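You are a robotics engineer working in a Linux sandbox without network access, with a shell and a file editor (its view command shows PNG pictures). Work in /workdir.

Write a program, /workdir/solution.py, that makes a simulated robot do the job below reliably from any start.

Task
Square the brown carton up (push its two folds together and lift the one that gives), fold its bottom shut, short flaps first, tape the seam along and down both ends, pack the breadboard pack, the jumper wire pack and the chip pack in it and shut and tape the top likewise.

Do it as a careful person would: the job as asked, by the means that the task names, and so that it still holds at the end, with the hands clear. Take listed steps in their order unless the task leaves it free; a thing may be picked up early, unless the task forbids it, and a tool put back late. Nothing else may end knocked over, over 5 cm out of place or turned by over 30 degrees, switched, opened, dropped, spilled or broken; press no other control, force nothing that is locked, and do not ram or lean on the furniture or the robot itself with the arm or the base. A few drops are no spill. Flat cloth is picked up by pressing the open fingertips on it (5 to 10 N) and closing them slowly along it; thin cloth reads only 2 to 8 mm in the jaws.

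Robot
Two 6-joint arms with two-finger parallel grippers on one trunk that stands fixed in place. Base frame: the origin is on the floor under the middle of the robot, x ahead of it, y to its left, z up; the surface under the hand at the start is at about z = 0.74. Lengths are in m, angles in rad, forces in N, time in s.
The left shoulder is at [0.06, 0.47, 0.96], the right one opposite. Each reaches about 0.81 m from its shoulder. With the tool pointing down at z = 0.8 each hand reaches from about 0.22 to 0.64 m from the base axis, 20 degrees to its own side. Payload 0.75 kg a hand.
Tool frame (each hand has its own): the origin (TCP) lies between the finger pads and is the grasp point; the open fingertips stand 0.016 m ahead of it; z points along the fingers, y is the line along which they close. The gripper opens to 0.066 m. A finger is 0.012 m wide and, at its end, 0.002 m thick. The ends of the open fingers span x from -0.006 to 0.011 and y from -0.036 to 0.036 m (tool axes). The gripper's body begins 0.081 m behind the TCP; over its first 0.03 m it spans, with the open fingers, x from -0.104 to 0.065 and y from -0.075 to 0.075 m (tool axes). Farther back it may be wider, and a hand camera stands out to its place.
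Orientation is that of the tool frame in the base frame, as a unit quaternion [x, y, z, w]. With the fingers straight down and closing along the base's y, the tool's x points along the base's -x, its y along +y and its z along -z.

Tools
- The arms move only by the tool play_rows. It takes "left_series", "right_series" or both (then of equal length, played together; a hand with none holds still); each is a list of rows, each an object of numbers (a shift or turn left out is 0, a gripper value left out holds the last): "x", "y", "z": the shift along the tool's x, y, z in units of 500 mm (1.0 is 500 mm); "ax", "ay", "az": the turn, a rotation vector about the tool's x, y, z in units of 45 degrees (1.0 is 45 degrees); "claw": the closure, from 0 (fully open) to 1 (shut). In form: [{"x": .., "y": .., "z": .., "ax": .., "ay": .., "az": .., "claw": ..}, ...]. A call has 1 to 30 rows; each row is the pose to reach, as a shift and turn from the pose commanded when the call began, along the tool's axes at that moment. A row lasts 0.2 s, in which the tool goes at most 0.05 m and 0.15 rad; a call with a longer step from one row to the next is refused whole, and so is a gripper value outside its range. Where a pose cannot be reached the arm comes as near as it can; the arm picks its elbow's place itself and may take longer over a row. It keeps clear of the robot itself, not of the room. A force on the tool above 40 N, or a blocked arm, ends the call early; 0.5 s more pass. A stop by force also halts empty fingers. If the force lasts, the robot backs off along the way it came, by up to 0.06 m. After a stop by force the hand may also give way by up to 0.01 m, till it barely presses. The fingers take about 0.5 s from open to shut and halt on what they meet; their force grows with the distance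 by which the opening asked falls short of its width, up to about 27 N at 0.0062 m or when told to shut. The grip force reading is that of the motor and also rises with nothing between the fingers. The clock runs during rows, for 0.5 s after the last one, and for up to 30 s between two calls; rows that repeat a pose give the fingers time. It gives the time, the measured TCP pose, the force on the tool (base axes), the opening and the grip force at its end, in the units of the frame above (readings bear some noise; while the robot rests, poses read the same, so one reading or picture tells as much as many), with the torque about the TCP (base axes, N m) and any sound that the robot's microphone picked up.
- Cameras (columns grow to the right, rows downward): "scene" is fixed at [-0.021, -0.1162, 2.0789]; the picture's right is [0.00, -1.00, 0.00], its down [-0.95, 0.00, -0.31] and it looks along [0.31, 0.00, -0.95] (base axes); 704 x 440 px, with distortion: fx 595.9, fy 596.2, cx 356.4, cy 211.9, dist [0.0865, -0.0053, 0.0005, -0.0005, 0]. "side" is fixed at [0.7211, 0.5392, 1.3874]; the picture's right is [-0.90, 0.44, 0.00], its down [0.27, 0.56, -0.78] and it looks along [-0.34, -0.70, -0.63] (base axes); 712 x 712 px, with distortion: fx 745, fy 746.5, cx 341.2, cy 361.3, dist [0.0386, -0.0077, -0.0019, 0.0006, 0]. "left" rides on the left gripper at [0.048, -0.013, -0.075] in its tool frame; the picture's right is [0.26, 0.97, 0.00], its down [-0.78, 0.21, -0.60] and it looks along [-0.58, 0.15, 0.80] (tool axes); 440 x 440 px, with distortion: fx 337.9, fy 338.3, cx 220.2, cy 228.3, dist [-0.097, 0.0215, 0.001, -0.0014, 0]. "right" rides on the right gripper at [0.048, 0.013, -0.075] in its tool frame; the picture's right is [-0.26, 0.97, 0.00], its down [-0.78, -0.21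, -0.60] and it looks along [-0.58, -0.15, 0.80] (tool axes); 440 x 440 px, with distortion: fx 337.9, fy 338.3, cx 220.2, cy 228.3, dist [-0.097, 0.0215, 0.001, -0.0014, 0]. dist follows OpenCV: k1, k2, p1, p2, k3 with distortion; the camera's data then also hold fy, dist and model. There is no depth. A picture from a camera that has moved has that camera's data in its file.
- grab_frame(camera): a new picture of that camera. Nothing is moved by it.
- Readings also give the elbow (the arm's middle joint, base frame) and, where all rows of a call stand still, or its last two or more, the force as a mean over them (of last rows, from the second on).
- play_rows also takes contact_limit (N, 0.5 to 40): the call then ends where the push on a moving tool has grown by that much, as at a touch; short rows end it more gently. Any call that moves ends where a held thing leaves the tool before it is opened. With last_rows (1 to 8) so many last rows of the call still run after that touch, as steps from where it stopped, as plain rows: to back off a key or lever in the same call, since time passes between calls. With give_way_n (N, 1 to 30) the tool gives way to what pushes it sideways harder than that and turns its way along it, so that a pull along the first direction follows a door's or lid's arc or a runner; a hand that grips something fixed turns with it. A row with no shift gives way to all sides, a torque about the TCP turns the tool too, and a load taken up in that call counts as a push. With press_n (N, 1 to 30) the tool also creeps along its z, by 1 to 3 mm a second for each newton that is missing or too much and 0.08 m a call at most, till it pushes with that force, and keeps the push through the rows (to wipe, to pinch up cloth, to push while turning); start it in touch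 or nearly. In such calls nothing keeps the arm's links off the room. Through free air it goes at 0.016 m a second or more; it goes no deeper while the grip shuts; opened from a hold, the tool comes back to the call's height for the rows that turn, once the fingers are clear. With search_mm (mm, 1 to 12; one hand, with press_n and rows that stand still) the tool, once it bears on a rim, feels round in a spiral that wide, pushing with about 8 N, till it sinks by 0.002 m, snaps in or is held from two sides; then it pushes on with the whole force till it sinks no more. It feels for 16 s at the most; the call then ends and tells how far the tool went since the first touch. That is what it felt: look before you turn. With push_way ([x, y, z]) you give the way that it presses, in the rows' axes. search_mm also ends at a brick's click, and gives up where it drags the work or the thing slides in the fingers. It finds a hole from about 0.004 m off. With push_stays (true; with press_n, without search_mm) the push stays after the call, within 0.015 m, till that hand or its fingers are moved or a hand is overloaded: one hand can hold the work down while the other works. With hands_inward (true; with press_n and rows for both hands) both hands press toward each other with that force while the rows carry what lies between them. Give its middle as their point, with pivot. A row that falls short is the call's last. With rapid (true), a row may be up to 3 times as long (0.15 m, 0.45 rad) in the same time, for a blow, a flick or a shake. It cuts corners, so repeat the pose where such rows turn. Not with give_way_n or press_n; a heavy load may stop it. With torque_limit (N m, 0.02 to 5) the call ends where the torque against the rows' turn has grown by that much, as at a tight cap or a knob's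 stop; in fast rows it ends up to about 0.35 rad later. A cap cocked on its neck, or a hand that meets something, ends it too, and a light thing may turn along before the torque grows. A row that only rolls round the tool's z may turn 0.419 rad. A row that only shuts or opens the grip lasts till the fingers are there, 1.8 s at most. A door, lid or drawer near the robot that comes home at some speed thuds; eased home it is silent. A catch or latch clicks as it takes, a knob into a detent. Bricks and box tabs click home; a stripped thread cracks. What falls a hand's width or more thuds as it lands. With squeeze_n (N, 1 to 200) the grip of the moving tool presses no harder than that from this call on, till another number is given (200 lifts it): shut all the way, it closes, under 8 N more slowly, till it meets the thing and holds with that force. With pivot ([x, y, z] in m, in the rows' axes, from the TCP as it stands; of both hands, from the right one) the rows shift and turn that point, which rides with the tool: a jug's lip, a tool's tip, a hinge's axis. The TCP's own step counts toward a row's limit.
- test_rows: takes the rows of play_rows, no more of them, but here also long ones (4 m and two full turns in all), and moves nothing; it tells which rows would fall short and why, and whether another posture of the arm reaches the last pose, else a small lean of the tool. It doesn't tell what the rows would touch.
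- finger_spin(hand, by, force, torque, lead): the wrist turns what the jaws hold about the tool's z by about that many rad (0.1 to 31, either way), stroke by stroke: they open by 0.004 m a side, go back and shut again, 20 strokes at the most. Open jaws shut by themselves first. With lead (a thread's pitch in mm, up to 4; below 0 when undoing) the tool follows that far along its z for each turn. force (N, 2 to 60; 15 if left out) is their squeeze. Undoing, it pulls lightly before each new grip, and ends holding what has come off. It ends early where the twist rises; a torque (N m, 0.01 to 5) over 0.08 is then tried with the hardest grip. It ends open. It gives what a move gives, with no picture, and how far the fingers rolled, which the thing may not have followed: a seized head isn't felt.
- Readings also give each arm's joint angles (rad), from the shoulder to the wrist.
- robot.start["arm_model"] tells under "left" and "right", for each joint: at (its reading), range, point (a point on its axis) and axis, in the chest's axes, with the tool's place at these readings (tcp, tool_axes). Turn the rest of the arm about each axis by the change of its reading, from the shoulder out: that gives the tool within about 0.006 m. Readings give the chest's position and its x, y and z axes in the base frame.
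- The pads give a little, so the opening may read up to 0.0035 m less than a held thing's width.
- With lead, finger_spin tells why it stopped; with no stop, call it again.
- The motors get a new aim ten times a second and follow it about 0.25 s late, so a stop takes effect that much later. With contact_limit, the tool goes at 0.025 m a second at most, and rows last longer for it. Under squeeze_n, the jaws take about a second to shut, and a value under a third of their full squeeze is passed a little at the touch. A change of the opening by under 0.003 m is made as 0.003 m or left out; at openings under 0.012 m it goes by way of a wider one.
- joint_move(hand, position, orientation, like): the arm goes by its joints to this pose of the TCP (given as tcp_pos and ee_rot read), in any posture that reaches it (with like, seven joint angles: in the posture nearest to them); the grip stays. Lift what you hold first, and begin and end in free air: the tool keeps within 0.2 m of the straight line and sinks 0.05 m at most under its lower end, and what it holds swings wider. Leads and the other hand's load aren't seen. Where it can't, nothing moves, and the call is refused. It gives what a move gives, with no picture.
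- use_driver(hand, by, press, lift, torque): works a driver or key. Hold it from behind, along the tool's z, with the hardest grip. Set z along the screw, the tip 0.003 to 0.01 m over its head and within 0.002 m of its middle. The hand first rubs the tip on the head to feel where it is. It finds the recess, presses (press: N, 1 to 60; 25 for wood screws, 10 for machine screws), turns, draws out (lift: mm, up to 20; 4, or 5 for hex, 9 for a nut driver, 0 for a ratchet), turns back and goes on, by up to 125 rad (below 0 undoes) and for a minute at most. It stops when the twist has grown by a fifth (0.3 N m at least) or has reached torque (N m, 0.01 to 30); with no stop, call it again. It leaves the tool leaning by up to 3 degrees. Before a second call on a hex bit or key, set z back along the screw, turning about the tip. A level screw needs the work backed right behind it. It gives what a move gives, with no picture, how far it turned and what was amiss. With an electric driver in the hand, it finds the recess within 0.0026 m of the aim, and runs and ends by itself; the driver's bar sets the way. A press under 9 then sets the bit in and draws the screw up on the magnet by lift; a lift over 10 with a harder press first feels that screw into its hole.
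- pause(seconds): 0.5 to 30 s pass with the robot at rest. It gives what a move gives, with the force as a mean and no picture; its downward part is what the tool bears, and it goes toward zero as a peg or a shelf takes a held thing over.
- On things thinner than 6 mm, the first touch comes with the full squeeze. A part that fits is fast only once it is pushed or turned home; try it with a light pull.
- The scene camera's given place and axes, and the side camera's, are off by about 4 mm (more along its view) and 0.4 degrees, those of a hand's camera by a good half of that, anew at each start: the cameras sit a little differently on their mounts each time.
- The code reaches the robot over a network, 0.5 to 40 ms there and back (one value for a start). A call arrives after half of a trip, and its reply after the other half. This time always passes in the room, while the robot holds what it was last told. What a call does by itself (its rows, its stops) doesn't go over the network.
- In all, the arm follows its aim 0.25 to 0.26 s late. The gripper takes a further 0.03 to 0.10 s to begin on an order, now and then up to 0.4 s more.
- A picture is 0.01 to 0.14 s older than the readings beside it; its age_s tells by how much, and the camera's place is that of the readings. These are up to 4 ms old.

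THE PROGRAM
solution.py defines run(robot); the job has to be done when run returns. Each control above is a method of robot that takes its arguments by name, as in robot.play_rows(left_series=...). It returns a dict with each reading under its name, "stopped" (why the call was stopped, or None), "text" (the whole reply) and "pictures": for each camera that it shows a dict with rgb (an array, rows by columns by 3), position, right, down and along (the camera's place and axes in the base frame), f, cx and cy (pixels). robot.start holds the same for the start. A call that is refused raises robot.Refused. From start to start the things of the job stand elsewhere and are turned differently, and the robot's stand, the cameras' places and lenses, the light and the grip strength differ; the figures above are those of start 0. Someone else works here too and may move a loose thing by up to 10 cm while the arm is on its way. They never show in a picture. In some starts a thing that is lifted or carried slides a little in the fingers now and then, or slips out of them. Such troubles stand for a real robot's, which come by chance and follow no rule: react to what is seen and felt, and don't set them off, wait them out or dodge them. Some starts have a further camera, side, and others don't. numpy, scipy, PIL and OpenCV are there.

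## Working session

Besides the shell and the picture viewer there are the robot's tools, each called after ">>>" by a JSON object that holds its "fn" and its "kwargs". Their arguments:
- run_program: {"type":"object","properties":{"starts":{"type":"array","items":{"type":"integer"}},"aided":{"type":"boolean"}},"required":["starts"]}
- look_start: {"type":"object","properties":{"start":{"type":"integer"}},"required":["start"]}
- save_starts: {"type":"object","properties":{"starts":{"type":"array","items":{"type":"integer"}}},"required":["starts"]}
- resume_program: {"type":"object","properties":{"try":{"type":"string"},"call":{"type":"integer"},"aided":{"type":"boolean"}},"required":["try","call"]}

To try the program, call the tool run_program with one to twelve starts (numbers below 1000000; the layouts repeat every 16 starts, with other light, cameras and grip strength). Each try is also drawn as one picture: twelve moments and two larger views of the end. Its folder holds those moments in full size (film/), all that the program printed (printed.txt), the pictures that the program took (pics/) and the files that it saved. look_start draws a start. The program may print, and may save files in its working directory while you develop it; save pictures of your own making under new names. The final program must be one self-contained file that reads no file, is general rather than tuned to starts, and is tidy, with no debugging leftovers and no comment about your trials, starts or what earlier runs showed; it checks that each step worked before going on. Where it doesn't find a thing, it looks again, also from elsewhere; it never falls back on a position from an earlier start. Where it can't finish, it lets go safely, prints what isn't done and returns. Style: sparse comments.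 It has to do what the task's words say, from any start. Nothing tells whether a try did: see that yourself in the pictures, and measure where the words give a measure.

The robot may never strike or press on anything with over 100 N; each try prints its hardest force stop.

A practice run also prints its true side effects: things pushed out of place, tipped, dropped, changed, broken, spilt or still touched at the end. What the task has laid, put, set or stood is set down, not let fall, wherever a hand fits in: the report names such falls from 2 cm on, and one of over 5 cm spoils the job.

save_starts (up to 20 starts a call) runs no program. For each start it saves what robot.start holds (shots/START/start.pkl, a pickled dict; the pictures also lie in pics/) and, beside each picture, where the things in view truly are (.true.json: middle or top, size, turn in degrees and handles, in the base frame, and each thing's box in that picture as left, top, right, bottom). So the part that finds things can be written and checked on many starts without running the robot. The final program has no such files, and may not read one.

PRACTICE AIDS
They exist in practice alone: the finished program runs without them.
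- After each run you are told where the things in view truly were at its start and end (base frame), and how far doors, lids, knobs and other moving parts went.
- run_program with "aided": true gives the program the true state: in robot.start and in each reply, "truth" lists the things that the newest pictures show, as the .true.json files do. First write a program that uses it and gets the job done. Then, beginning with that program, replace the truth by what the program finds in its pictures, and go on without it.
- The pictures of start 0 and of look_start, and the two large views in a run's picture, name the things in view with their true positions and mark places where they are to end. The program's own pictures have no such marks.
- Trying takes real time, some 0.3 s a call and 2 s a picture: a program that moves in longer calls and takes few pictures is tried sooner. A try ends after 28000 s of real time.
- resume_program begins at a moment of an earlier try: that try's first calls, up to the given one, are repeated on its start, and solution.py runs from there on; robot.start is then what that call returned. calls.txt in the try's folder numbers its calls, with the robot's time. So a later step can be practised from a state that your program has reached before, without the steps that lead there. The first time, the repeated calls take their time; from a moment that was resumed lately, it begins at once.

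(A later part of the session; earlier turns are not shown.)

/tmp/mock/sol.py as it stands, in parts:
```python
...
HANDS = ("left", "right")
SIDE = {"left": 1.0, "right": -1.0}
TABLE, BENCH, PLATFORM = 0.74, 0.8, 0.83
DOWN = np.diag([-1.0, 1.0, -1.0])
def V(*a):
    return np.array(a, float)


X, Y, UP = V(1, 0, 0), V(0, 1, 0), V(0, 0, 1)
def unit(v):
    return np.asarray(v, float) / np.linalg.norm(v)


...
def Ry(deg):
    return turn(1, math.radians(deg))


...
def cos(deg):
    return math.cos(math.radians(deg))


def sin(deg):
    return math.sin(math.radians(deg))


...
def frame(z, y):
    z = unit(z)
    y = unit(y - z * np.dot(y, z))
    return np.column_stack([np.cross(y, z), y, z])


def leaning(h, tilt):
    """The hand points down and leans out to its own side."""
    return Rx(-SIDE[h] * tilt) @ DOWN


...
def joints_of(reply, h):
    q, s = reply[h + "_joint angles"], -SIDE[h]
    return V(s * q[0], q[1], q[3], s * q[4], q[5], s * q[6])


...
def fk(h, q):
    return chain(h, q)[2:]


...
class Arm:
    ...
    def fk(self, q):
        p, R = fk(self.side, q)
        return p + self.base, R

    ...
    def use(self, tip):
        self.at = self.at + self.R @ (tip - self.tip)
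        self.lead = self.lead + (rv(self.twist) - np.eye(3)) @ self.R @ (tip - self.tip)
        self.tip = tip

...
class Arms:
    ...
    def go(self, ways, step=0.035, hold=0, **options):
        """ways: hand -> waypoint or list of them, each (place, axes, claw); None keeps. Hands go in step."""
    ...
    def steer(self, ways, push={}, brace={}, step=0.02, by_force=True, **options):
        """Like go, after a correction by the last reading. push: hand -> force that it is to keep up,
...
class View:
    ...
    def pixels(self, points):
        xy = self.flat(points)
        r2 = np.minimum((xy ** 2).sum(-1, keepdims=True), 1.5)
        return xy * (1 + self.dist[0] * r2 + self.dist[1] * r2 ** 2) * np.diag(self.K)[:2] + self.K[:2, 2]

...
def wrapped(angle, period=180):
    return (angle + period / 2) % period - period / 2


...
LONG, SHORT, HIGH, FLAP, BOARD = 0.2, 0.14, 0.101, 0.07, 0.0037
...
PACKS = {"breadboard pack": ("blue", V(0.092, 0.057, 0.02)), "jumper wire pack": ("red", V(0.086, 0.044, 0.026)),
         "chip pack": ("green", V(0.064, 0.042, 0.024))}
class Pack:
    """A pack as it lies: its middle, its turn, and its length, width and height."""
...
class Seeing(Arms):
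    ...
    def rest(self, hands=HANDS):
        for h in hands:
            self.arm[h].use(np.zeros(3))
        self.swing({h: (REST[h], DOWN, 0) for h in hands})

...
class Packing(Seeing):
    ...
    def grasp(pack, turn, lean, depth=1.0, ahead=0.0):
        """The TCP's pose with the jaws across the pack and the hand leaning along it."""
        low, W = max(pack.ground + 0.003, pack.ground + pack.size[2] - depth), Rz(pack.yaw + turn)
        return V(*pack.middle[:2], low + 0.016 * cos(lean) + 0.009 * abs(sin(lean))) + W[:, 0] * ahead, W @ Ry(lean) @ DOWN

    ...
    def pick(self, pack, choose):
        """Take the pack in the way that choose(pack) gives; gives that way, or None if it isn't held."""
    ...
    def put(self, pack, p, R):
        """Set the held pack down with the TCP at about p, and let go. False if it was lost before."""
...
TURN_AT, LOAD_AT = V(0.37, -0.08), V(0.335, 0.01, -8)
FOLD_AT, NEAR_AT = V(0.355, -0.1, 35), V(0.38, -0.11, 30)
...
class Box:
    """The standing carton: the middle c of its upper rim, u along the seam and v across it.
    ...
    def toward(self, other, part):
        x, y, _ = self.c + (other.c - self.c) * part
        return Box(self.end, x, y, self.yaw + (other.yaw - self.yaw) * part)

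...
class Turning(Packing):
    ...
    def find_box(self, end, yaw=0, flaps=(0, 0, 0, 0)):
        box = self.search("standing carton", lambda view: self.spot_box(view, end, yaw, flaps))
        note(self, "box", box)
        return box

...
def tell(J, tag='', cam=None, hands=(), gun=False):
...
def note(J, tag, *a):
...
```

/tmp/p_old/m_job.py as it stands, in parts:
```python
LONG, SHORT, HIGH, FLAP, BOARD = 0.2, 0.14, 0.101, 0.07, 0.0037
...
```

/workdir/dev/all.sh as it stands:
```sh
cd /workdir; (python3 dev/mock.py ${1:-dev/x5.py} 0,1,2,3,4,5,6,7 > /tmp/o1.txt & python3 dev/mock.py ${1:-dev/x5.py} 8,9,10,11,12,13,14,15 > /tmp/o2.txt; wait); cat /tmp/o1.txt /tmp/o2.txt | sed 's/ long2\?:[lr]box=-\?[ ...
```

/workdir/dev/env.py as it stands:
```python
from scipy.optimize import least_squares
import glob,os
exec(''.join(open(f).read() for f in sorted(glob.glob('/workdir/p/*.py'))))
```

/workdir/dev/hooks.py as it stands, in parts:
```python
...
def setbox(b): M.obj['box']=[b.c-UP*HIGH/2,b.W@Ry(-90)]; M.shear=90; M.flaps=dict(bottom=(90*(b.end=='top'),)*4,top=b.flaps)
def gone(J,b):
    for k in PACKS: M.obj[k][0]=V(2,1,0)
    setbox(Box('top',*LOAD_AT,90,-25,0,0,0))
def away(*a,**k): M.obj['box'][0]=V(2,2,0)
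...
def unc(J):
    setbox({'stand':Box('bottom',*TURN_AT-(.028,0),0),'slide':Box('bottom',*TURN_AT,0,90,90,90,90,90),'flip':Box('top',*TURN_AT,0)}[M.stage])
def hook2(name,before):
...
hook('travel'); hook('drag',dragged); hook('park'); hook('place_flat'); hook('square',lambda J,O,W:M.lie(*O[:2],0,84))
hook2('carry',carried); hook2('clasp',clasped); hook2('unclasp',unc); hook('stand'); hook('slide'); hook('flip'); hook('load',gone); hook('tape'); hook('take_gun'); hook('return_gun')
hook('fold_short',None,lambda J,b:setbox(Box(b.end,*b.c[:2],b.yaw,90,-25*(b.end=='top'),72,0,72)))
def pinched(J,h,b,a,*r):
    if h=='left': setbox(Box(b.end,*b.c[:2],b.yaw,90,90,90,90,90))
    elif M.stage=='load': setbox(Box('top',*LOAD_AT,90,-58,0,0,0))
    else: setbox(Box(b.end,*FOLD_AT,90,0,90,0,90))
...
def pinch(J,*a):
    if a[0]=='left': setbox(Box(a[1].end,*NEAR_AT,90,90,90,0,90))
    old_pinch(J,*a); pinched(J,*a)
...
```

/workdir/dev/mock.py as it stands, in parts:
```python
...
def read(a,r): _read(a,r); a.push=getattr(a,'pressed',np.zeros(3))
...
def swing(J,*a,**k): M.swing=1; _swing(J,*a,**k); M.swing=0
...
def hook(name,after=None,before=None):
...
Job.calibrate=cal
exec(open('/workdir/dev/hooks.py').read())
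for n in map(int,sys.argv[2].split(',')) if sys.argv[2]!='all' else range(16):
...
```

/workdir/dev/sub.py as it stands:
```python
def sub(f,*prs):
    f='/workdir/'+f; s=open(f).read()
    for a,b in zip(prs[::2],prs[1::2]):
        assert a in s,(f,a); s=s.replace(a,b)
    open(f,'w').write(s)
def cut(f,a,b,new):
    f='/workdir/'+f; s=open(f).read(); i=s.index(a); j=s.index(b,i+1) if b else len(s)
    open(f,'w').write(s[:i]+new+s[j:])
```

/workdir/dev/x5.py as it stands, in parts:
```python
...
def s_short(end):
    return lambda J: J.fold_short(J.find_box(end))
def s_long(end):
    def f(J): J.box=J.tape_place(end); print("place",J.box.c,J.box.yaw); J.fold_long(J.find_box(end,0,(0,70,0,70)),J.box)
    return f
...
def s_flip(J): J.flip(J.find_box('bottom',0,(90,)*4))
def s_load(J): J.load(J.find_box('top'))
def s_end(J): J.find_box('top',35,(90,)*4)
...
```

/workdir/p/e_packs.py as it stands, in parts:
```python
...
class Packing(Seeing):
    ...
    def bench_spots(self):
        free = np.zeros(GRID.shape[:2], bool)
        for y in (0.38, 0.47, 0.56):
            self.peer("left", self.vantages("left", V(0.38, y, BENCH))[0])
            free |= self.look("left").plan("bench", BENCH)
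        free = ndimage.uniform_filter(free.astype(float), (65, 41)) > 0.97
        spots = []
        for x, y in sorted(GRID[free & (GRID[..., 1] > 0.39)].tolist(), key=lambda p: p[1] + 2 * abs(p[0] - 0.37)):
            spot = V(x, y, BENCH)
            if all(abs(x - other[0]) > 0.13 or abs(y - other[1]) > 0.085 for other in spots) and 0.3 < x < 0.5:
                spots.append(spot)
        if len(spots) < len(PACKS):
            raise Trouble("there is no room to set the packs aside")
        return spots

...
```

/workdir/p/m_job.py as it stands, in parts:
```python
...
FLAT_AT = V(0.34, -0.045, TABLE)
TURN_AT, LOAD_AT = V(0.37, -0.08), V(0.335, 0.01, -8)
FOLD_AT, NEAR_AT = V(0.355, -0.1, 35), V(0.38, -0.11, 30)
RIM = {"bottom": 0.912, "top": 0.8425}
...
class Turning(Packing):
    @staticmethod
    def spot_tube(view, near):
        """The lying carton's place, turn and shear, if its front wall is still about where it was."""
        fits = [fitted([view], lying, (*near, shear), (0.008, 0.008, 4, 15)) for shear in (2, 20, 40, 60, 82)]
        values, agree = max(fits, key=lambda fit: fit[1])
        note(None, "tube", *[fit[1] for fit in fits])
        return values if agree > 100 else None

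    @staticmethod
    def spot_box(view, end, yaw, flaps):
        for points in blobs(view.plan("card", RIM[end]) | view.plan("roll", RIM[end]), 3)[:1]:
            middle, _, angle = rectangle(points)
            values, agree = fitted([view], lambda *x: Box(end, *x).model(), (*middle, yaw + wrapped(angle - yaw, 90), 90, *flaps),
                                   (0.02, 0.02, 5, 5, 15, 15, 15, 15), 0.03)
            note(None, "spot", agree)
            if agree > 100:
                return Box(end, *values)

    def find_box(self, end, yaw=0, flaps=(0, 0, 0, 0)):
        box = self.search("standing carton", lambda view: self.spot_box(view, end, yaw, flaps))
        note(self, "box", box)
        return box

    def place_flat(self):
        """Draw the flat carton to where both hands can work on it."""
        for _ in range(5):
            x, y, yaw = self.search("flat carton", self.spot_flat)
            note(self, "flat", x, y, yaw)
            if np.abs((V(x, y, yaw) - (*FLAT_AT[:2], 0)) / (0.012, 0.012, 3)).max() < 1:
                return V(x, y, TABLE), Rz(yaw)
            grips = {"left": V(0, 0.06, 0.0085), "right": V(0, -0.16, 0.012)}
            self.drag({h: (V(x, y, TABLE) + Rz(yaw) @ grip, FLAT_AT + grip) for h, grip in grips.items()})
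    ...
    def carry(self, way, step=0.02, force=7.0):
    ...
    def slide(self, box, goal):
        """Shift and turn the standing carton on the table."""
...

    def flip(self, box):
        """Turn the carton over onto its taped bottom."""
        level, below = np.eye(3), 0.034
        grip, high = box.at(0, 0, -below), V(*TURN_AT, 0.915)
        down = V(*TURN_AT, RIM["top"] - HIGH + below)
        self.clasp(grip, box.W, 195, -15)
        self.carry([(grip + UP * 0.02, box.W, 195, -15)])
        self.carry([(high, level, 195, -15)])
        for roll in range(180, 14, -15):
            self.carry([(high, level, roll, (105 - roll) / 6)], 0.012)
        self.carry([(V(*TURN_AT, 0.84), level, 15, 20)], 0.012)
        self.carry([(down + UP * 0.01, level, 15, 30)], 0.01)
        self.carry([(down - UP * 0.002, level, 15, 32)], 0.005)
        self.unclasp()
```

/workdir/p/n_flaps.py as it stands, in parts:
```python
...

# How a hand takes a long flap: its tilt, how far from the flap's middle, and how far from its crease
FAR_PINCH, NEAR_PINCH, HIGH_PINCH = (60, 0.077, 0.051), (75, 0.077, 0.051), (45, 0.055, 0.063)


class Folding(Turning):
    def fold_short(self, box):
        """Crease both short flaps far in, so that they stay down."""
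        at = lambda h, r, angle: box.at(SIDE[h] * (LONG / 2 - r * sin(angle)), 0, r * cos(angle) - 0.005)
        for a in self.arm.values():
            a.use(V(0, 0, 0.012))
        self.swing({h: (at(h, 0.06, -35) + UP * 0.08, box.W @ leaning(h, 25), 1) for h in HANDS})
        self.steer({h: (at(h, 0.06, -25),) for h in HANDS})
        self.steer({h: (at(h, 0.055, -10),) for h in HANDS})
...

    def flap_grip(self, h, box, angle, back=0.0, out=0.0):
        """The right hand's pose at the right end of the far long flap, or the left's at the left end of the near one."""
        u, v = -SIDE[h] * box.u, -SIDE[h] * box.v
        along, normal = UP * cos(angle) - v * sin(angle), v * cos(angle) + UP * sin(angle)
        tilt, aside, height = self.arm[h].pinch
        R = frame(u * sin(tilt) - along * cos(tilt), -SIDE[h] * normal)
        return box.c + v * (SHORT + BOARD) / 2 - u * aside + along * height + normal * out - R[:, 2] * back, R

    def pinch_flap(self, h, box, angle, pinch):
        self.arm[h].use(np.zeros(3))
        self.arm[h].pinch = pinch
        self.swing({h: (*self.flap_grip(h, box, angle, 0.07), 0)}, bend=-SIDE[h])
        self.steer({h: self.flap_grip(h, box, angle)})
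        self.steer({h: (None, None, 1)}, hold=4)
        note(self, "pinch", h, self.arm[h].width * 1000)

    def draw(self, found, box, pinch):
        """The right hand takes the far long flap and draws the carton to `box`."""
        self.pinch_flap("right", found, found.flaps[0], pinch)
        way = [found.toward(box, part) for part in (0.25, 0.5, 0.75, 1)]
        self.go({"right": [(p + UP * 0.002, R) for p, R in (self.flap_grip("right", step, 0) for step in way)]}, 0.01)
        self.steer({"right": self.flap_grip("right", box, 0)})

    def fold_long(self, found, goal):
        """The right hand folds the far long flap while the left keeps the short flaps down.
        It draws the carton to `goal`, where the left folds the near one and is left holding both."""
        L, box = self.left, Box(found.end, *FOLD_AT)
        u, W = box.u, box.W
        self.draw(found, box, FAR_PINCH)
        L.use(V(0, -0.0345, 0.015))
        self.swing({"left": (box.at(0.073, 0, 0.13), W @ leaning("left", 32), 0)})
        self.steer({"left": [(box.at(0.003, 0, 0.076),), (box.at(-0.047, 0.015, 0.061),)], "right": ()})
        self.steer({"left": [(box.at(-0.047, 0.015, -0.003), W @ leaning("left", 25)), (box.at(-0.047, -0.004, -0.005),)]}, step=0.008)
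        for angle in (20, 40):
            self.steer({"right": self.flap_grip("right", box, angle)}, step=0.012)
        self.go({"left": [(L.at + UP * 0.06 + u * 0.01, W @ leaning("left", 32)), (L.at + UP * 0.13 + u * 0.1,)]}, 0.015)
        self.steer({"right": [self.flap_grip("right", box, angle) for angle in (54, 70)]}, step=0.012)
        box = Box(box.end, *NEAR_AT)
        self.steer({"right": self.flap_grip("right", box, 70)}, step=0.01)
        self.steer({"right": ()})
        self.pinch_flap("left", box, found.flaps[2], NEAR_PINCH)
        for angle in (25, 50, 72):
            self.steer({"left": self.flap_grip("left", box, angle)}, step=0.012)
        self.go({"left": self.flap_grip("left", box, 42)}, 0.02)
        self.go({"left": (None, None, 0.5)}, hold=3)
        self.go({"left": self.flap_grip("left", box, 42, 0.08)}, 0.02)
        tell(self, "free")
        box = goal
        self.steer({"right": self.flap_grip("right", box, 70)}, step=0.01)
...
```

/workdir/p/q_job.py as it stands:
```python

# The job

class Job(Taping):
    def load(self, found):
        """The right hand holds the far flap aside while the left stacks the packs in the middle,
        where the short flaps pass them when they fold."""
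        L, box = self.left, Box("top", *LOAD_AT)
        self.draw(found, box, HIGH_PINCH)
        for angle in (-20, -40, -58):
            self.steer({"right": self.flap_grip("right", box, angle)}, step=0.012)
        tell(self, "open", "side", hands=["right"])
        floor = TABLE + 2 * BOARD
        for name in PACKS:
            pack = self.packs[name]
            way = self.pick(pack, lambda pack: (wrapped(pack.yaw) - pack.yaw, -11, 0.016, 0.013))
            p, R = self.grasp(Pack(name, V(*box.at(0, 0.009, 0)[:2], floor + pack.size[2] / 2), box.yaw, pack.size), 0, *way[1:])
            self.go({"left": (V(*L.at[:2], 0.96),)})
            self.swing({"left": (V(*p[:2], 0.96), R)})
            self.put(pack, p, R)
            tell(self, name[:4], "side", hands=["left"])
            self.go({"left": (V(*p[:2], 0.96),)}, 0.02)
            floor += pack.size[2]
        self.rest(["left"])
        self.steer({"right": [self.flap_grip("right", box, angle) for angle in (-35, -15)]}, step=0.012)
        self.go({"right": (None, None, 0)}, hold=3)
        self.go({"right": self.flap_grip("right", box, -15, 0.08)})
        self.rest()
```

>>> {"fn": "resume_program", "kwargs": {"try": "058_start7", "call": 313, "aided": true}}

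```text
start 7: the program ran to its end; ended at 531 s after 48 calls; force stops 1, the hardest at 42 N; side effects: kit carton back top is still touched; kit carton front top is still touched; kit board is still touched; picture: runs/060_start7/film.png
truly, at the start (base frame, m): brown carton middle [0.362, -0.149, 0.742], turned -113.0 degrees; breadboard pack middle [0.525, -0.008, 0.75], turned -11.0 degrees; brown carton inside top [0.321, -0.132, 0.813], turned -113.0 degrees; jumper wire pack middle [0.411, 0.019, 0.753], turned -162.0 degrees; chip pack middle [0.388, 0.096, 0.752], turned 8.0 degrees; brown carton back top flap middle [0.386, -0.312, 0.751], turned to 0.0 degrees (shut 90.0, open 0.0); brown carton back wall middle [0.306, -0.278, 0.751], turned to 178.0 degrees (shut 90.0, open 0.0); brown carton front top flap middle [0.441, -0.184, 0.742], turned to 0.0 degrees (shut 90.0, open 0.0); brown carton left top flap middle [0.45, -0.154, 0.748], turned to 0.0 degrees (shut 90.0, open 0.0); brown carton back bottom flap middle [0.227, -0.244, 0.751], turned to 0.0 degrees (shut 90.0, open 0.0); brown carton left wall middle [0.374, -0.122, 0.748], turned to 2.0 degrees (shut 90.0, open 0.0); brown carton front bottom flap middle [0.283, -0.115, 0.742], turned to 0.0 degrees (shut 90.0, open 0.0); brown carton left bottom flap middle [0.298, -0.089, 0.748], turned to 0.0 degrees (shut 90.0, open 0.0); red tape gun middle [0.499, -0.485, 0.769], turned 15.0 degrees
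truly, at the end (base frame, m): brown carton middle [0.385, -0.006, 0.786], turned -89.0 degrees; breadboard pack middle [0.35, -0.012, 0.876], turned -11.0 degrees; brown carton inside top [0.301, -0.008, 0.778], turned -89.0 degrees; jumper wire pack middle [0.369, 0.476, 0.813], turned -180.0 degrees; chip pack middle [0.369, 0.391, 0.812], turned 0.0 degrees; brown carton front top flap middle [0.434, -0.004, 0.856], turned to -21.3 degrees (shut 90.0, open 0.0); brown carton back top flap middle [0.297, -0.015, 0.926], turned to 3.9 degrees (shut 90.0, open 0.0); brown carton left top flap middle [0.354, 0.079, 0.89], turned to 21.1 degrees (shut 90.0, open 0.0); brown carton right top flap middle [0.36, -0.111, 0.892], turned to 1.4 degrees (shut 90.0, open 0.0); brown carton back wall middle [0.257, -0.016, 0.849], turned to 92.8 degrees (shut 90.0, open 0.0); brown carton right wall middle [0.323, -0.112, 0.818], turned to 87.2 degrees (shut 90.0, open 0.0); brown carton front bottom flap middle [0.331, -0.007, 0.756], turned to 90.0 degrees (shut 90.0, open 0.0); brown carton left wall middle [0.318, 0.091, 0.818], turned to 87.2 degrees (shut 90.0, open 0.0); brown carton back bottom flap middle [0.266, -0.015, 0.788], turned to 89.8 degrees (shut 90.0, open 0.0); brown carton right bottom flap middle [0.301, -0.077, 0.776], turned to 89.7 degrees (shut 90.0, open 0.0); brown carton left bottom flap middle [0.3, 0.055, 0.775], turned to 89.7 degrees (shut 90.0, open 0.0)
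truly, parts that move: brown carton back top flap turns from 90 (shut) to 0 (open) degrees: 0 at the start, -4.3 to 3.9 on the way, 3.9 at the end; brown carton back wall turns from 90 (shut) to 0 (open) degrees: 178 at the start, 92.4 to 178 on the way, 92.8 at the end; brown carton front top flap turns from 90 (shut) to 0 (open) degrees: 0 at the start, -21.3 to 0.3 on the way, -21.3 at the end; brown carton left top flap turns from 90 (shut) to 0 (open) degrees: 0 at the start, 0 to 33.8 on the way, 21.1 at the end; brown carton back bottom flap turns from 90 (shut) to 0 (open) degrees: 0 at the start, 0 to 90.3 on the way, 89.8 at the end; brown carton left wall turns from 90 (shut) to 0 (open) degrees: 2 at the start, 2 to 87.6 on the way, 87.2 at the end; brown carton front bottom flap turns from 90 (shut) to 0 (open) degrees: 0 at the start, 0 to 90.3 on the way, 90 at the end; brown carton left bottom flap turns from 90 (shut) to 0 (open) degrees: 0 at the start, 0 to 90 on the way, 89.7 at the end
spot 160
<box@314> 356,-81,912 y3 s93 90,90,90,90 | true 358,-79,912,2 <@314> bbf=90 fbf=90 lbf=90 lw=88 rbf=90 | 286,-78,861 y-88 t90 
spot 177
<box@343> 362,-83,842 y-2 s88 2,3,0,2 | true 362,-80,842,-3 <@343> lbf=90 lw=88 | 434,-81,792 y-93 t90 
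<pinch@346> right 2.4
<open@352> bbf=90 fbf=90 ftf=-3 lbf=90 lw=88 rbf=90 | 370,9,809 y-98 t36 | R 451,-61,875 e -0,1,-1 P 4,2,1 
<pick@358> brea 373,563,810 1 (0.0, -11, 0.016, 0.013) w55 ('16,-1,9', 0)
STOP@361 stopped in row 9 (left hand): the force on the tool passed its limit a
EXC Trouble('a move was stopped: stopped in row 9 (left hand): the force on the tool passed its limit at 42 N (the readings are from after the stop); the commanded pose is now the measured one') [('s_load', 1476), ('load', 1356), ('put', 844), ('steer', 318), ('go', 309), ('play', 282)] call 361
```

```bash
cd /workdir
cat > /tmp/e.py <<'E'
exec(open('dev/sub.py').read())
cut('p/n_flaps.py','    def flap_grip','    def fold_long','''    def flap_grip(self, h, box, angle, back=0.0, out=0.0):
        """The hand's pose at its own end of a long flap."""
        far, tilt, aside, height = self.arm[h].pinch
        u, v = -SIDE[h] * box.u, far * box.v
        along, normal = UP * cos(angle) - v * sin(angle), v * cos(angle) + UP * sin(angle)
        R = frame(u * sin(tilt) - along * cos(tilt), far * normal)
        return box.c + v * (SHORT + BOARD) / 2 - u * aside + along * height + normal * out - R[:, 2] * back, R

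    def pinch_flap(self, h, box, pinch):
        angle = box.flaps[1 - pinch[0]]
        self.arm[h].use(np.zeros(3))
        self.arm[h].pinch = pinch
        self.swing({h: (*self.flap_grip(h, box, angle, 0.07), 0)}, bend=-SIDE[h])
        self.steer({h: self.flap_grip(h, box, angle)})
        self.steer({h: (None, None, 1)}, hold=4)
        note(self, "pinch", h, self.arm[h].width * 1000)
        if angle < -10:
            self.steer({h: [self.flap_grip(h, box, angle * part) for part in (0.67, 0.33, 0)]}, step=0.012)

    def draw(self, found, box, pinch):
        """The right hand takes a long flap and draws the carton to `box`."""
        self.pinch_flap("right", found, pinch)
        way = [found.toward(box, part) for part in (0.25, 0.5, 0.75, 1)]
        self.go({"right": [(p + UP * 0.002, R) for p, R in (self.flap_grip("right", step, 0) for step in way)]}, 0.01)
        self.steer({"right": self.flap_grip("right", box, 0)})

''')
sub('p/n_flaps.py','box, found.flaps[2], NEAR_PINCH)','box, NEAR_PINCH)','box = Box(box.end, *NEAR_AT)','box = Box(box.end, *NEAR_AT, 90, *found.flaps)',
'''its tilt, how far from the flap's middle, and how far from its crease
FAR_PINCH, NEAR_PINCH, HIGH_PINCH = (60, 0.077, 0.051), (75, 0.077, 0.051), (45, 0.055, 0.063)''','''the far one (1) or the near one, its tilt, how far from the flap's middle and from its crease
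FAR_PINCH, NEAR_PINCH, HIGH_PINCH = (1, 60, 0.077, 0.051), (-1, 75, 0.077, 0.051), (-1, 42, 0.052, 0.062)''')
sub('p/n_flaps.py',"R = frame(u * sin(tilt) - along * cos(tilt), far * normal)","R = frame(u * sin(tilt) - along * cos(tilt), -SIDE[h] * far * normal * (1 if h == 'right' else -1))")
sub('p/n_flaps.py',"-SIDE[h] * far * normal * (1 if h == 'right' else -1))","far * normal * -SIDE[h] * -SIDE[h])")
sub('p/n_flaps.py',"far * normal * -SIDE[h] * -SIDE[h])","far * normal)")
open('p/q_job.py','w').write('''

# The job

class Job(Taping):
    def spread(self, box):
        """The left fingertips bend the far flap outward, which makes room for the hand."""
        at = lambda angle: box.at(-0.01, SHORT / 2 + 0.052 * sin(angle), 0.052 * cos(angle))
        self.left.use(V(-0.006, 0, 0.016))
        self.swing({"left": (at(-20) + UP * 0.08, box.W @ Ry(-15) @ DOWN, 1)})
        self.steer({"left": (at(-20),)})
        for angle in range(0, 101, 20):
            self.steer({"left": (at(angle), box.W @ Ry(min(angle / 5 - 20, 0)) @ DOWN)}, step=0.01)
        tell(self, "spread", "side", hands=HANDS)
        self.go({"left": [(at(angle) + UP * 0.004,) for angle in (80, 60, 40)] + [(at(30) + UP * 0.07,)]}, 0.015)

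    def load(self, found):
        """The right hand holds the carton while the left stacks the packs in its middle,
        where the short flaps pass them when they fold."""
        L, box = self.left, Box("top", *LOAD_AT)
        self.draw(found, box, HIGH_PINCH)
        self.spread(box)
        tell(self, "open", "side", hands=["right"])
        floor = TABLE + 2 * BOARD
        for name in PACKS:
            pack = self.packs[name]
            way = self.pick(pack, lambda pack: (wrapped(pack.yaw) - pack.yaw, -11, 0.016, 0.013))
            p, R = self.grasp(Pack(name, V(*box.at(0, 0.009, 0)[:2], floor + pack.size[2] / 2), box.yaw, pack.size), 0, *way[1:])
            self.go({"left": (V(*L.at[:2], 0.96),)})
            self.swing({"left": (V(*p[:2], 0.96), R)})
            self.put(pack, p, R)
            tell(self, name[:4], "side", hands=["left"])
            self.go({"left": (V(*p[:2], 0.96),)}, 0.02)
            floor += pack.size[2]
        self.rest(["left"])
        self.go({"right": (None, None, 0)}, hold=3)
        self.go({"right": self.flap_grip("right", box, 0, 0.08)})
        self.rest()
''')
sub('dev/hooks.py','def pinched(J,h,b,a,*r):','def pinched(J,h,b,*r):',"90,-25,0,0,0","90,-50,0,0,0","-25*(b.end","-50*(b.end","setbox(Box('top',*LOAD_AT,90,-58,0,0,0))","setbox(Box('top',*LOAD_AT,90,-100,0,0,0))",
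"hook('stand');","hook('spread',lambda J,b:setbox(Box('top',*LOAD_AT,90,-48,0,0,0))); hook('stand');")
sub('dev/x5.py',"J.fold_short(J.find_box(end))","J.fold_short(J.find_box(end,0,(-50*(end=='top'),0,0,0)))","(0,70,0,70)","(-50*(end=='top'),70,0,70)")
E
python3 /tmp/e.py; grep -n "R = frame(u" p/n_flaps.py; python3 dev/mock.py dev/x5.py 0,7
```

```text
29:        R = frame(u * sin(tilt) - along * cos(tilt), far * normal)
0 t=664 calls 411 pics 47 park:lchip=-1@41 long:lbox=1@168 long:rbox=-1@169 tape:hands=10@221 spread:hands=3@300 spread:llean=-5@307 load:hands=6@319 long2:rbox=-1@381 long2:lbox=1@377 tape2:hands=11@433 tape2:rplatform=7@438
7 t=654 calls 402 pics 46 park:ljump=-47@50 long:lbox=1@158 long:rbox=-2@171 tape:hands=10@211 spread:hands=3@290 spread:llean=-5@297 load:hands=6@310 long2:rbox=-1@371 long2:lbox=1@370 tape2:hands=11@423 tape2:rplatform=7@428
```

```bash
cd /workdir && cat > /tmp/e.py <<'E'
exec(open('dev/sub.py').read())
sub('p/q_job.py','box.W @ Ry(-15) @ DOWN, 1)','box.W @ Ry(-15) @ leaning("left", 12), 1)','(at(angle), box.W @ Ry(min(angle / 5 - 20, 0)) @ DOWN)','(at(angle),)','box.at(0, 0.009, 0)','box.at(0.003, 0.009, 0)')
sub('p/n_flaps.py','(-1, 42, 0.052, 0.062)','(-1, 42, 0.056, 0.062)')
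E
python3 /tmp/e.py; python3 dev/mock.py dev/x5.py 0,7; ./mk dev/x5.py 60 load
```

```text
0 t=664 calls 411 pics 47 park:lchip=-1@41 long:lbox=1@168 long:rbox=-1@169 tape:hands=10@221 load:hands=11@319 long2:rbox=-1@381 long2:lbox=1@380 tape2:hands=11@433 tape2:rplatform=7@438
7 t=654 calls 402 pics 46 park:ljump=-47@50 long:lbox=1@158 long:rbox=-2@171 tape:hands=10@211 load:hands=11@309 long2:rbox=-1@371 long2:lbox=1@370 tape2:hands=11@423 tape2:rplatform=7@428
resume 060_start7 342
```

>>> {"fn": "resume_program", "kwargs": {"try": "060_start7", "call": 342, "aided": true}}

```text
start 7: the program ran to its end; ended at 661 s after 105 calls; force stops 0; side effects: kit carton back top is still touched; breadboard pack was let fall 3 cm into its place; picture: runs/061_start7/film.png
truly, at the start (base frame, m): brown carton middle [0.362, -0.149, 0.742], turned -113.0 degrees; breadboard pack middle [0.525, -0.008, 0.75], turned -11.0 degrees; brown carton inside top [0.321, -0.132, 0.813], turned -113.0 degrees; jumper wire pack middle [0.411, 0.019, 0.753], turned -162.0 degrees; chip pack middle [0.388, 0.096, 0.752], turned 8.0 degrees; brown carton back top flap middle [0.386, -0.312, 0.751], turned to 0.0 degrees (shut 90.0, open 0.0); brown carton back wall middle [0.306, -0.278, 0.751], turned to 178.0 degrees (shut 90.0, open 0.0); brown carton front top flap middle [0.441, -0.184, 0.742], turned to 0.0 degrees (shut 90.0, open 0.0); brown carton left top flap middle [0.45, -0.154, 0.748], turned to 0.0 degrees (shut 90.0, open 0.0); brown carton back bottom flap middle [0.227, -0.244, 0.751], turned to 0.0 degrees (shut 90.0, open 0.0); brown carton left wall middle [0.374, -0.122, 0.748], turned to 2.0 degrees (shut 90.0, open 0.0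); brown carton front bottom flap middle [0.283, -0.115, 0.742], turned to 0.0 degrees (shut 90.0, open 0.0); brown carton left bottom flap middle [0.298, -0.089, 0.748], turned to 0.0 degrees (shut 90.0, open 0.0); red tape gun middle [0.499, -0.485, 0.769], turned 15.0 degrees
truly, at the end (base frame, m): brown carton middle [0.443, -0.083, 0.792], turned -116.0 degrees; breadboard pack middle [0.397, -0.06, 0.754], turned -25.0 degrees; jumper wire pack middle [0.387, -0.049, 0.777], turned 155.0 degrees; chip pack middle [0.385, -0.049, 0.802], turned -25.0 degrees; brown carton back top flap middle [0.318, -0.025, 0.879], turned to 8.8 degrees (shut 90.0, open 0.0); brown carton front top flap middle [0.442, -0.083, 0.879], turned to 1.4 degrees (shut 90.0, open 0.0); brown carton right top flap middle [0.348, -0.112, 0.846], turned to 79.8 degrees (shut 90.0, open 0.0); brown carton right wall middle [0.333, -0.144, 0.793], turned to 88.6 degrees (shut 90.0, open 0.0); brown carton back wall middle [0.313, -0.023, 0.793], turned to 91.4 degrees (shut 90.0, open 0.0); brown carton left top flap middle [0.409, 0.009, 0.854], turned to 65.7 degrees (shut 90.0, open 0.0); brown carton front bottom flap middle [0.411, -0.067, 0.742], turned to 89.8 degrees (shut 90.0, open 0.0); brown carton right bottom flap middle [0.348, -0.112, 0.746], turned to 89.7 degrees (shut 90.0, open 0.0); brown carton back bottom flap middle [0.345, -0.038, 0.742], turned to 89.9 degrees (shut 90.0, open 0.0); brown carton left bottom flap middle [0.408, 0.006, 0.746], turned to 89.7 degrees (shut 90.0, open 0.0); brown carton left wall middle [0.423, 0.038, 0.793], turned to 88.6 degrees (shut 90.0, open 0.0); red tape gun middle [0.506, -0.484, 0.769], turned 14.0 degrees
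truly, parts that move: brown carton back top flap turns from 90 (shut) to 0 (open) degrees: 0 at the start, -5.9 to 9.9 on the way, 8.8 at the end; brown carton back wall turns from 90 (shut) to 0 (open) degrees: 178 at the start, 91.4 to 178 on the way, 91.4 at the end; brown carton front top flap turns from 90 (shut) to 0 (open) degrees: 0 at the start, -8.3 to 1.5 on the way, 1.4 at the end; brown carton left top flap turns from 90 (shut) to 0 (open) degrees: 0 at the start, 0 to 130.5 on the way, 65.7 at the end; brown carton back bottom flap turns from 90 (shut) to 0 (open) degrees: 0 at the start, 0 to 90.2 on the way, 89.9 at the end; brown carton left wall turns from 90 (shut) to 0 (open) degrees: 2 at the start, 2 to 88.6 on the way, 88.6 at the end; brown carton front bottom flap turns from 90 (shut) to 0 (open) degrees: 0 at the start, 0 to 90.2 on the way, 89.8 at the end; brown carton left bottom flap turns from 90 (shut) to 0 (open) degrees: 0 at the start, 0 to 89.9 on the way, 89.7 at the end
spot 177
<box@343> 362,-81,842 y-3 s88 2,2,-0,3 | true 362,-80,842,-3 <@343> lbf=90 lw=88 | 434,-81,792 y-93 t90 
<pinch@346> right 2.4
<spread@357> bbf=90 btf=-6 fbf=90 ftf=-4 lbf=90 lw=88 rbf=90 | 439,-28,792 y-106 t89 | L 440,-30,843 e -14,-14,10 P 8,-5,-14 | R 280,-44,906 e 24,-8,2 P -6,3,-2 
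<open@359> bbf=90 fbf=90 lbf=90 lw=88 rbf=90 | 412,1,793 y-99 t90 | R 259,-33,906 e 3,2,1 P 1,2,-1 
<pick@365> brea 373,563,810 0 (0.0, -11, 0.016, 0.013) w55 ('15,-1,9', 0)
<brea@373> bbf=90 fbf=90 lbf=90 lw=88 rbf=90 | 411,3,792 y-99 t90 | L 374,3,799 e 1,-1,8 P 2,-4,-1 
<pick@382> jump 371,476,813 0 (0.0, -11, 0.016, 0.013) w42 ('16,0,13', 0)
<jump@390> bbf=90 fbf=90 lbf=90 lw=88 rbf=90 | 411,3,793 y-99 t90 | L 359,9,795 e -0,-1,0 P 2,-4,-1 
<pick@398> chip 370,390,812 0 (0.0, -11, 0.016, 0.013) w40 ('17,1,11', 0)
<chip@408> bbf=90 fbf=90 lbf=90 lw=88 rbf=90 | 411,3,793 y-99 t90 | L 357,8,810 e -1,-2,-1 P 2,-4,-1 
spot 125
<box@414> 340,10,842 y-9 s87 -53,-0,3,3 | true 339,11,842,-9 <@414> bbf=90 lbf=90 lw=88 | 411,3,792 y-99 t90 
place [ 0.34   -0.16    0.8425] 32
spot 117
<box@427> 333,7,842 y-9 s88 -54,70,6,70 | true 333,9,842,-9 <@427> bbf=90 fbf=90 lbf=90 ltf=66 lw=88 rtf=67 | 405,1,792 y-99 t90 
<pinch@430> right 0
<pinch@445> left 0
STOP@447 stopped in row 6 (left hand): the arm was blocked (hand on something o
EXC Trouble('a move was stopped: stopped in row 6 (left hand): the arm was blocked (hand on something outside); the commanded pose is now the measured one') [('f', 1476), ('fold_long', 1186), ('steer', 318), ('go', 309), ('play', 282)] call 447
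```

```bash
cd /workdir
cat > /tmp/q.py <<'E'
exec(open('/workdir/dev/env.py').read())
import pickle
ims=[]
for n in range(16):
    s=pickle.load(open(f'/workdir/shots/{n}/start.pkl','rb'))
    if 'side' not in s['pictures']: continue
    v=View(s['pictures']['side']); im=np.ascontiguousarray(s['pictures']['side']['rgb'][...,::-1])
    for h in HANDS:
        p,R=fk(h,joints_of(s,h)); c=v.pixels((p-R[:,2]*0.11)[None])[0]; d=unit(p-v.p)
        print(n,h,np.round(c),np.round(R.T@d,2),round(np.linalg.norm(p-v.p),2))
E
python3 /tmp/q.py; ls runs | tail -30 | tr '\n' ' '; ls runs/049*/pics | grep side | grep png | tr '\n' ' '
```

```text
0 left [537. 164.] [ 0.56 -0.64  0.53] 0.68
0 right [399.  50.] [ 0.46 -0.79  0.41] 0.87
1 left [640. 154.] [0.74 0.15 0.66] 0.81
1 right [306. 114.] [ 0.72 -0.2   0.66] 0.8
2 left [258. 336.] [-0.54 -0.5   0.68] 1.43
2 right [409. 213.] [-0.48 -0.65  0.6 ] 1.56
3 left [529. 242.] [ 0.33 -0.79  0.52] 0.58
3 right [552.  54.] [ 0.37 -0.89  0.28] 0.83
4 left [661. 332.] [ 0.57 -0.15  0.81] 0.82
4 right [360. 167.] [ 0.46 -0.48  0.75] 0.88
5 left [630. 266.] [ 0.42 -0.48  0.77] 0.67
5 right [507.  63.] [ 0.35 -0.68  0.64] 0.82
6 left [579. 203.] [ 0.55 -0.55  0.64] 0.65
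6 right [360.  95.] [ 0.38 -0.75  0.53] 0.91
7 left [652. 244.] [ 0.71 -0.29  0.65] 0.83
7 right [380. 194.] [ 0.53 -0.56  0.64] 0.94
8 left [264. 350.] [-0.57 -0.51  0.64] 2.02
8 right [372. 299.] [-0.51 -0.59  0.62] 2.1
9 left [234. 307.] [-0.46 -0.47  0.75] 0.99
9 right [410. 144.] [-0.39 -0.65  0.65] 1.18
10 left [248. 319.] [-0.53 -0.41  0.75] 0.96
10 right [429. 147.] [-0.49 -0.61  0.62] 1.23
11 left [363. -15.] [0.7  0.46 0.54] 0.93
11 right [196. 116.] [0.72 0.24 0.65] 0.83
12 left [472. 132.] [-0.07 -0.86  0.5 ] 0.67
12 right [481. -40.] [-0.07 -0.93  0.35] 0.93
13 left [642. 294.] [ 0.46 -0.38  0.8 ] 0.72
13 right [399.  55.] [ 0.33 -0.66  0.67] 0.9
14 left [356. 286.] [-0.24 -0.77  0.59] 1.29
14 right [384. 220.] [-0.22 -0.81  0.54] 1.58
15 left [544. 294.] [ 0.24 -0.69  0.68] 0.98
15 right [423. 154.] [ 0.15 -0.79  0.6 ] 1.25
034_start6 035_start6 036_start6 037_start6 038_start6 039_start6 040_start6 041_start6 042_start6 043_start6 044_start6 045_start6 046_start6 047_start6 048_start6 049_start6 050_start2 050_start7 051_start2 051_start7 052_start0 053_start7 054_start7 055_start7 056_start7 057_start7 058_start7 059_start7 060_start7 061_start7 176_side.png 190_side.png 194_side.png 197_side.png 200_side.png 203_side.png 
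```

```bash
cd /workdir && cat > /tmp/q.py <<'E'
exec(open('/workdir/dev/env.py').read())
import pickle
ims=[]
def one(pic,r,h):
    v=View(pic); im=np.ascontiguousarray(pic['rgb'][...,::-1]); p,R=fk(h,joints_of(r,h)); c=v.pixels((p-R[:,2]*0.11)[None])[0]
    w=int(v.f*0.17/np.linalg.norm(p-v.p)); k=220/w
    M=np.array([[k,0,220-k*c[0]],[0,k,220-k*c[1]]]); a=cv2.warpAffine(im,M,(440,440),flags=cv2.INTER_CUBIC); a=(255*(a/255.)**0.55).astype(np.uint8)
    for z in (0,-0.05,-0.1,-0.15,-0.2):
        for x in (-0.1,-0.05,0,0.05):
            q=v.pixels((p+R@V(x,0,z))[None])[0]*k+M[:,2]; cv2.circle(a,tuple(int(t) for t in q),2,(0,255,255) if x else (0,0,255),-1)
    ims.append(a)
for n in (3,12):
    s=pickle.load(open(f'/workdir/shots/{n}/start.pkl','rb')); one(s['pictures']['side'],s,'left')
L=pickle.load(open('/workdir/runs/061_start7/log.pkl','rb'))
for e in L:
    if e[0]=='pic' and e[2]=='side' and e[1]==373: one(e[4],e[3],'left')
cv2.imwrite('v/m.png',np.hstack(ims))
E
python3 /tmp/q.py
```

```text
(no output)
```

View /workdir/v/m.png

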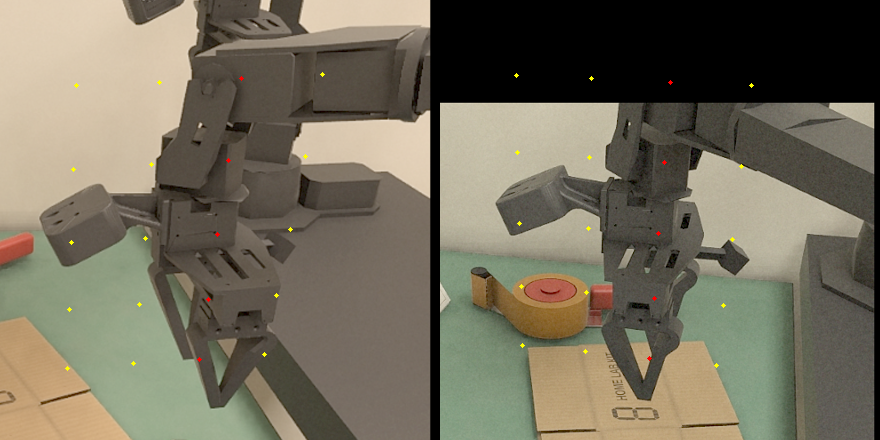

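```bash
cd /workdir && cat > /tmp/e.py <<'E'
exec(open('dev/sub.py').read())
cut('p/n_flaps.py','    def flap_grip','    def fold_long','''    @staticmethod
    def flap_grip(h, box, angle, back=0.0, out=0.0):
        """The right hand's pose at the right end of the far long flap, or the left's at the left end of the near one."""
        u, v = -SIDE[h] * box.u, -SIDE[h] * box.v
        along, normal = UP * cos(angle) - v * sin(angle), v * cos(angle) + UP * sin(angle)
        tilt = 75 if h == "left" else 60
        R = frame(u * sin(tilt) - along * cos(tilt), -SIDE[h] * normal)
        return box.c + v * (SHORT + BOARD) / 2 - u * 0.077 + along * 0.051 + normal * out - R[:, 2] * back, R

    def pinch_flap(self, h, box, angle):
        self.arm[h].use(np.zeros(3))
        self.swing({h: (*self.flap_grip(h, box, angle, 0.07), 0)}, bend=-SIDE[h])
        self.steer({h: self.flap_grip(h, box, angle)})
        self.steer({h: (None, None, 1)}, hold=4)
        note(self, "pinch", h, self.arm[h].width * 1000)

    def draw(self, found, box):
        """The right hand takes the far long flap and draws the carton to `box`."""
        self.pinch_flap("right", found, found.flaps[0])
        way = [found.toward(box, part) for part in (0.25, 0.5, 0.75, 1)]
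        self.go({"right": [(p + UP * 0.002, R) for p, R in (self.flap_grip("right", step, 0) for step in way)]}, 0.01)
        self.steer({"right": self.flap_grip("right", box, 0)})

''')
cut('p/n_flaps.py','# How a hand takes','class Folding','')
sub('p/n_flaps.py','box, NEAR_PINCH)','box, found.flaps[2])','NEAR_AT, 90, *found.flaps)','NEAR_AT)','box, FAR_PINCH)','box)')
sub('p/m_job.py','V(0.335, 0.01, -8)','V(0.36, -0.02, 0)',
'down = V(*TURN_AT, RIM["top"] - HIGH + below)','down = V(*LOAD_AT[:2], RIM["top"] - HIGH + below)',
'''        self.carry([(V(*TURN_AT, 0.84), level, 15, 20)], 0.012)
''','''        self.carry([(V(*LOAD_AT[:2], 0.84), level, 15, 20)], 0.012)
''')
open('p/q_job.py','w').write('''

# The job

class Job(Taping):
    def load(self):
        """Stack the packs in the middle, where the short flaps pass them when they fold."""
        L, floor = self.left, TABLE + 2 * BOARD
        for name in PACKS:
            pack = self.packs[name]
            way = self.pick(pack, lambda pack: (wrapped(pack.yaw) - pack.yaw, -22, pack.size[2] - 0.007, 0.024))
            box = self.find_box("top")
            p, R = self.grasp(Pack(name, V(*box.at(0, 0.009, 0)[:2], floor + pack.size[2] / 2), box.yaw, pack.size), 0, *way[1:])
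            self.go({"left": (V(*L.at[:2], 0.96),)})
            self.swing({"left": (V(*p[:2], 0.96), R)})
            self.steer({"left": (V(*p[:2], 0.945),)})
            self.steer({"left": (V(*p[:2], 0.87),)})
            self.put(pack, p, R)
            tell(self, name[:4], "side", hands=["left"]); note(self, "pick", pack, way)
            self.go({"left": (V(*p[:2], 0.96),)}, 0.02)
            floor += pack.size[2]
        self.rest()
''')
sub('dev/hooks.py',"90,-50,0,0,0","90,0,0,0,0","-50*(b.end=='top')","0","hook('spread',lambda J,b:setbox(Box('top',*LOAD_AT,90,-48,0,0,0))); ","","'flip':Box('top',*TURN_AT,0)","'flip':Box('top',*LOAD_AT)","def gone(J,b):","def gone(J):")
sub('dev/x5.py',"J.fold_short(J.find_box(end,0,(-50*(end=='top'),0,0,0)))","J.fold_short(J.find_box(end))","(-50*(end=='top'),70,0,70)","(0,70,0,70)","J.load(J.find_box('top'))","J.load()")
E
python3 /tmp/e.py; sh dev/all.sh; ./mk dev/x5.py 58 flip
```

```text
0 t=632  load:lbox=-2@304 load:lsing=13@312 tape2:rplatform=7@426
1 t=641  park:ljump=-51@38 flip:lbench=-22@290 load:lbox=-1@304 load:lsing=13@312 tape2:rplatform=7@426
2 t=629  flip:lbench=-22@280 load:lbox=-2@296 tape2:rplatform=7@416
3 t=629  load:lbox=-1@293 tape2:rplatform=7@416
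4 t=614  park:ljump=-47@50 load:lbox=-2@296 load:lsing=13@302 tape2:rplatform=7@416
5 t=622  return_gun:hands=9@222 load:lbox=-2@293 load:lsing=13@302 tape2:rplatform=7@416
6 t=637  park:lplatform=-6@41 load:lbox=-2@303 load:lsing=13@312 tape2:rplatform=7@426
7 t=623  park:ljump=-47@50 load:lbox=-1@295 load:lsing=13@302 tape2:rplatform=7@416
8 t=624  load:lbox=-2@306 tape2:rplatform=7@426
9 t=622  load:lbox=-1@293 load:lsing=13@302 tape2:rplatform=7@416
10 t=623  park:lplatform=7@18 load:lbox=-2@293 load:lsing=13@302 tape2:rplatform=7@416
11 t=615  park:lplatform=6@30 square:rgun=-0@64 flip:rgun=3@255 load:lbox=-1@296 tape2:rplatform=7@416
12 t=625  load:lbox=-1@304 tape2:rplatform=7@426
13 t=647  park:ljump=-47@38 return_gun:hands=9@232 flip:lbench=-22@290 load:lbox=-2@306 load:lsing=13@312 tape2:rplatform=7@426
14 t=614  load:lbox=-1@296 load:lsing=13@302 tape2:rplatform=7@416
15 t=656  park:lplatform=8@19 load:lbox=-1@305 load:lsing=13@314 tape2:rplatform=7@428
resume 058_start7 313
```

```bash
cd /workdir && cat > /tmp/e.py <<'E'
exec(open('dev/sub.py').read())
sub('p/m_job.py','V(0.36, -0.02, 0)','V(0.345, -0.045, 0)')
sub('p/e_packs.py','abs(p[0] - 0.37)','abs(p[0] - 0.385)')
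sub('p/q_job.py','''            way = self.pick(pack, lambda pack: (wrapped(pack.yaw) - pack.yaw, -22, pack.size[2] - 0.007, 0.024))
''','''            lean, depth = (-22, 0.013) if floor < TABLE + 0.015 else (-17, 0.016)
            way = self.pick(pack, lambda pack: (wrapped(pack.yaw) - pack.yaw, lean, depth, pack.size[0] / 4))
''')
E
python3 /tmp/e.py; sh dev/all.sh; ./mk dev/x5.py 58 flip
```

```text
0 t=635  park:lsing=10@59 load:lbox=0@303 tape2:rplatform=7@426
1 t=641  park:ljump=-51@38 flip:lbench=1@290 load:lbox=-2@304 load:llean=-4@325 tape2:rplatform=7@426
2 t=631  flip:lbench=1@280 load:lbox=-1@293 tape2:rplatform=7@416
3 t=629  load:lbox=-2@293 tape2:rplatform=7@416
4 t=615  park:ljump=-47@50 load:lbox=-1@294 tape2:rplatform=7@416
5 t=622  return_gun:hands=9@222 load:lbox=-1@293 tape2:rplatform=7@416
6 t=638  park:lplatform=-6@41 load:lbox=-2@303 load:llean=-4@325 tape2:rplatform=7@426
7 t=624  park:ljump=-47@50 load:lbox=-1@294 tape2:rplatform=7@416
8 t=624  load:lbox=-1@304 tape2:rplatform=7@426
9 t=622  load:lbox=-2@293 load:llean=-4@315 tape2:rplatform=7@416
10 t=622  park:lplatform=7@18 load:lbox=-1@296 tape2:rplatform=7@416
11 t=395  EXC Trouble('the left arm cannot reach [ 0.377 -0.045  0.785]') [('s_load', 1466), ('load', 1350), ('put', 844), ('steer', 318), ('go', 309), ('play', 260), ('order', 211)] call 292 park:lplatform=6@30 square:rgun=-0@64 flip:rgun=3@255 load:llean=-6@290
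12 t=626  load:lbox=-2@306 tape2:rplatform=7@426
13 t=648  park:ljump=-47@38 return_gun:hands=9@232 flip:lbench=1@290 load:lbox=-1@303 tape2:rplatform=7@426
14 t=613  load:lbox=-2@296 load:llean=-4@315 tape2:rplatform=7@416
15 t=656  park:lplatform=8@19 load:lbox=-1@305 tape2:rplatform=7@428
resume 058_start7 313
```

```bash
cd /workdir && cat > /tmp/e.py <<'E'
exec(open('dev/sub.py').read())
sub('p/m_job.py','V(0.345, -0.045, 0)','V(0.34, 0.01, 0)','V(*LOAD_AT[:2], RIM','V(*TURN_AT, RIM','V(*LOAD_AT[:2], 0.84)','V(*TURN_AT, 0.84)')
sub('p/e_packs.py','abs(p[0] - 0.385)','abs(p[0] - 0.375)')
sub('dev/hooks.py',"'flip':Box('top',*LOAD_AT)","'flip':Box('top',*TURN_AT,0)","'slide':Box('bottom',*TURN_AT,0,90,90,90,90,90)","'slide':getattr(M,'goal',0)",
"hook('slide');","hook('slide',None,lambda J,b,g:setattr(M,'goal',Box(g.end,*g.c[:2],g.yaw,90,*np.round(np.array(b.flaps)/10)*10)));")
sub('dev/x5.py',"J.load()","J.slide(J.find_box('top'),Box('top',*LOAD_AT)); J.load()")
E
python3 /tmp/e.py; sh dev/all.sh; ./mk dev/x5.py 60 load
```

```text
0 t=651  load:lbox=-0@320 tape2:rplatform=7@442
1 t=659  park:ljump=-51@38 load:lbox=-1@322 tape2:rplatform=7@442
2 t=648  load:lbox=-1@309 tape2:rplatform=7@432
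3 t=647  load:lbox=-2@312 tape2:rplatform=7@432
4 t=633  park:ljump=-47@50 flip:rgun=4@280 load:lbox=-1@312 tape2:rplatform=7@432
5 t=641  return_gun:hands=9@222 load:lbox=-1@312 tape2:rplatform=7@432
6 t=656  park:lplatform=-6@41 load:lbox=-1@322 tape2:rplatform=7@442
7 t=642  park:ljump=-47@50 load:lbox=-1@312 tape2:rplatform=7@432
8 t=642  load:lbox=-2@322 tape2:rplatform=7@442
9 t=640  load:lbox=-1@309 tape2:rplatform=7@432
10 t=640  park:lplatform=7@18 load:lbox=-1@312 tape2:rplatform=7@432
11 t=633  park:lplatform=6@30 square:rgun=-0@64 flip:rgun=3@255 load:lbox=-1@309 tape2:rplatform=7@432
12 t=643  load:lbox=-2@322 tape2:rplatform=7@442
13 t=666  park:ljump=-47@38 return_gun:hands=9@232 load:lbox=-1@321 tape2:rplatform=7@442
14 t=631  load:lbox=-2@309 tape2:rplatform=7@432
15 t=675  park:lplatform=8@19 load:lbox=-2@324 tape2:rplatform=7@444
resume 060_start7 342
```

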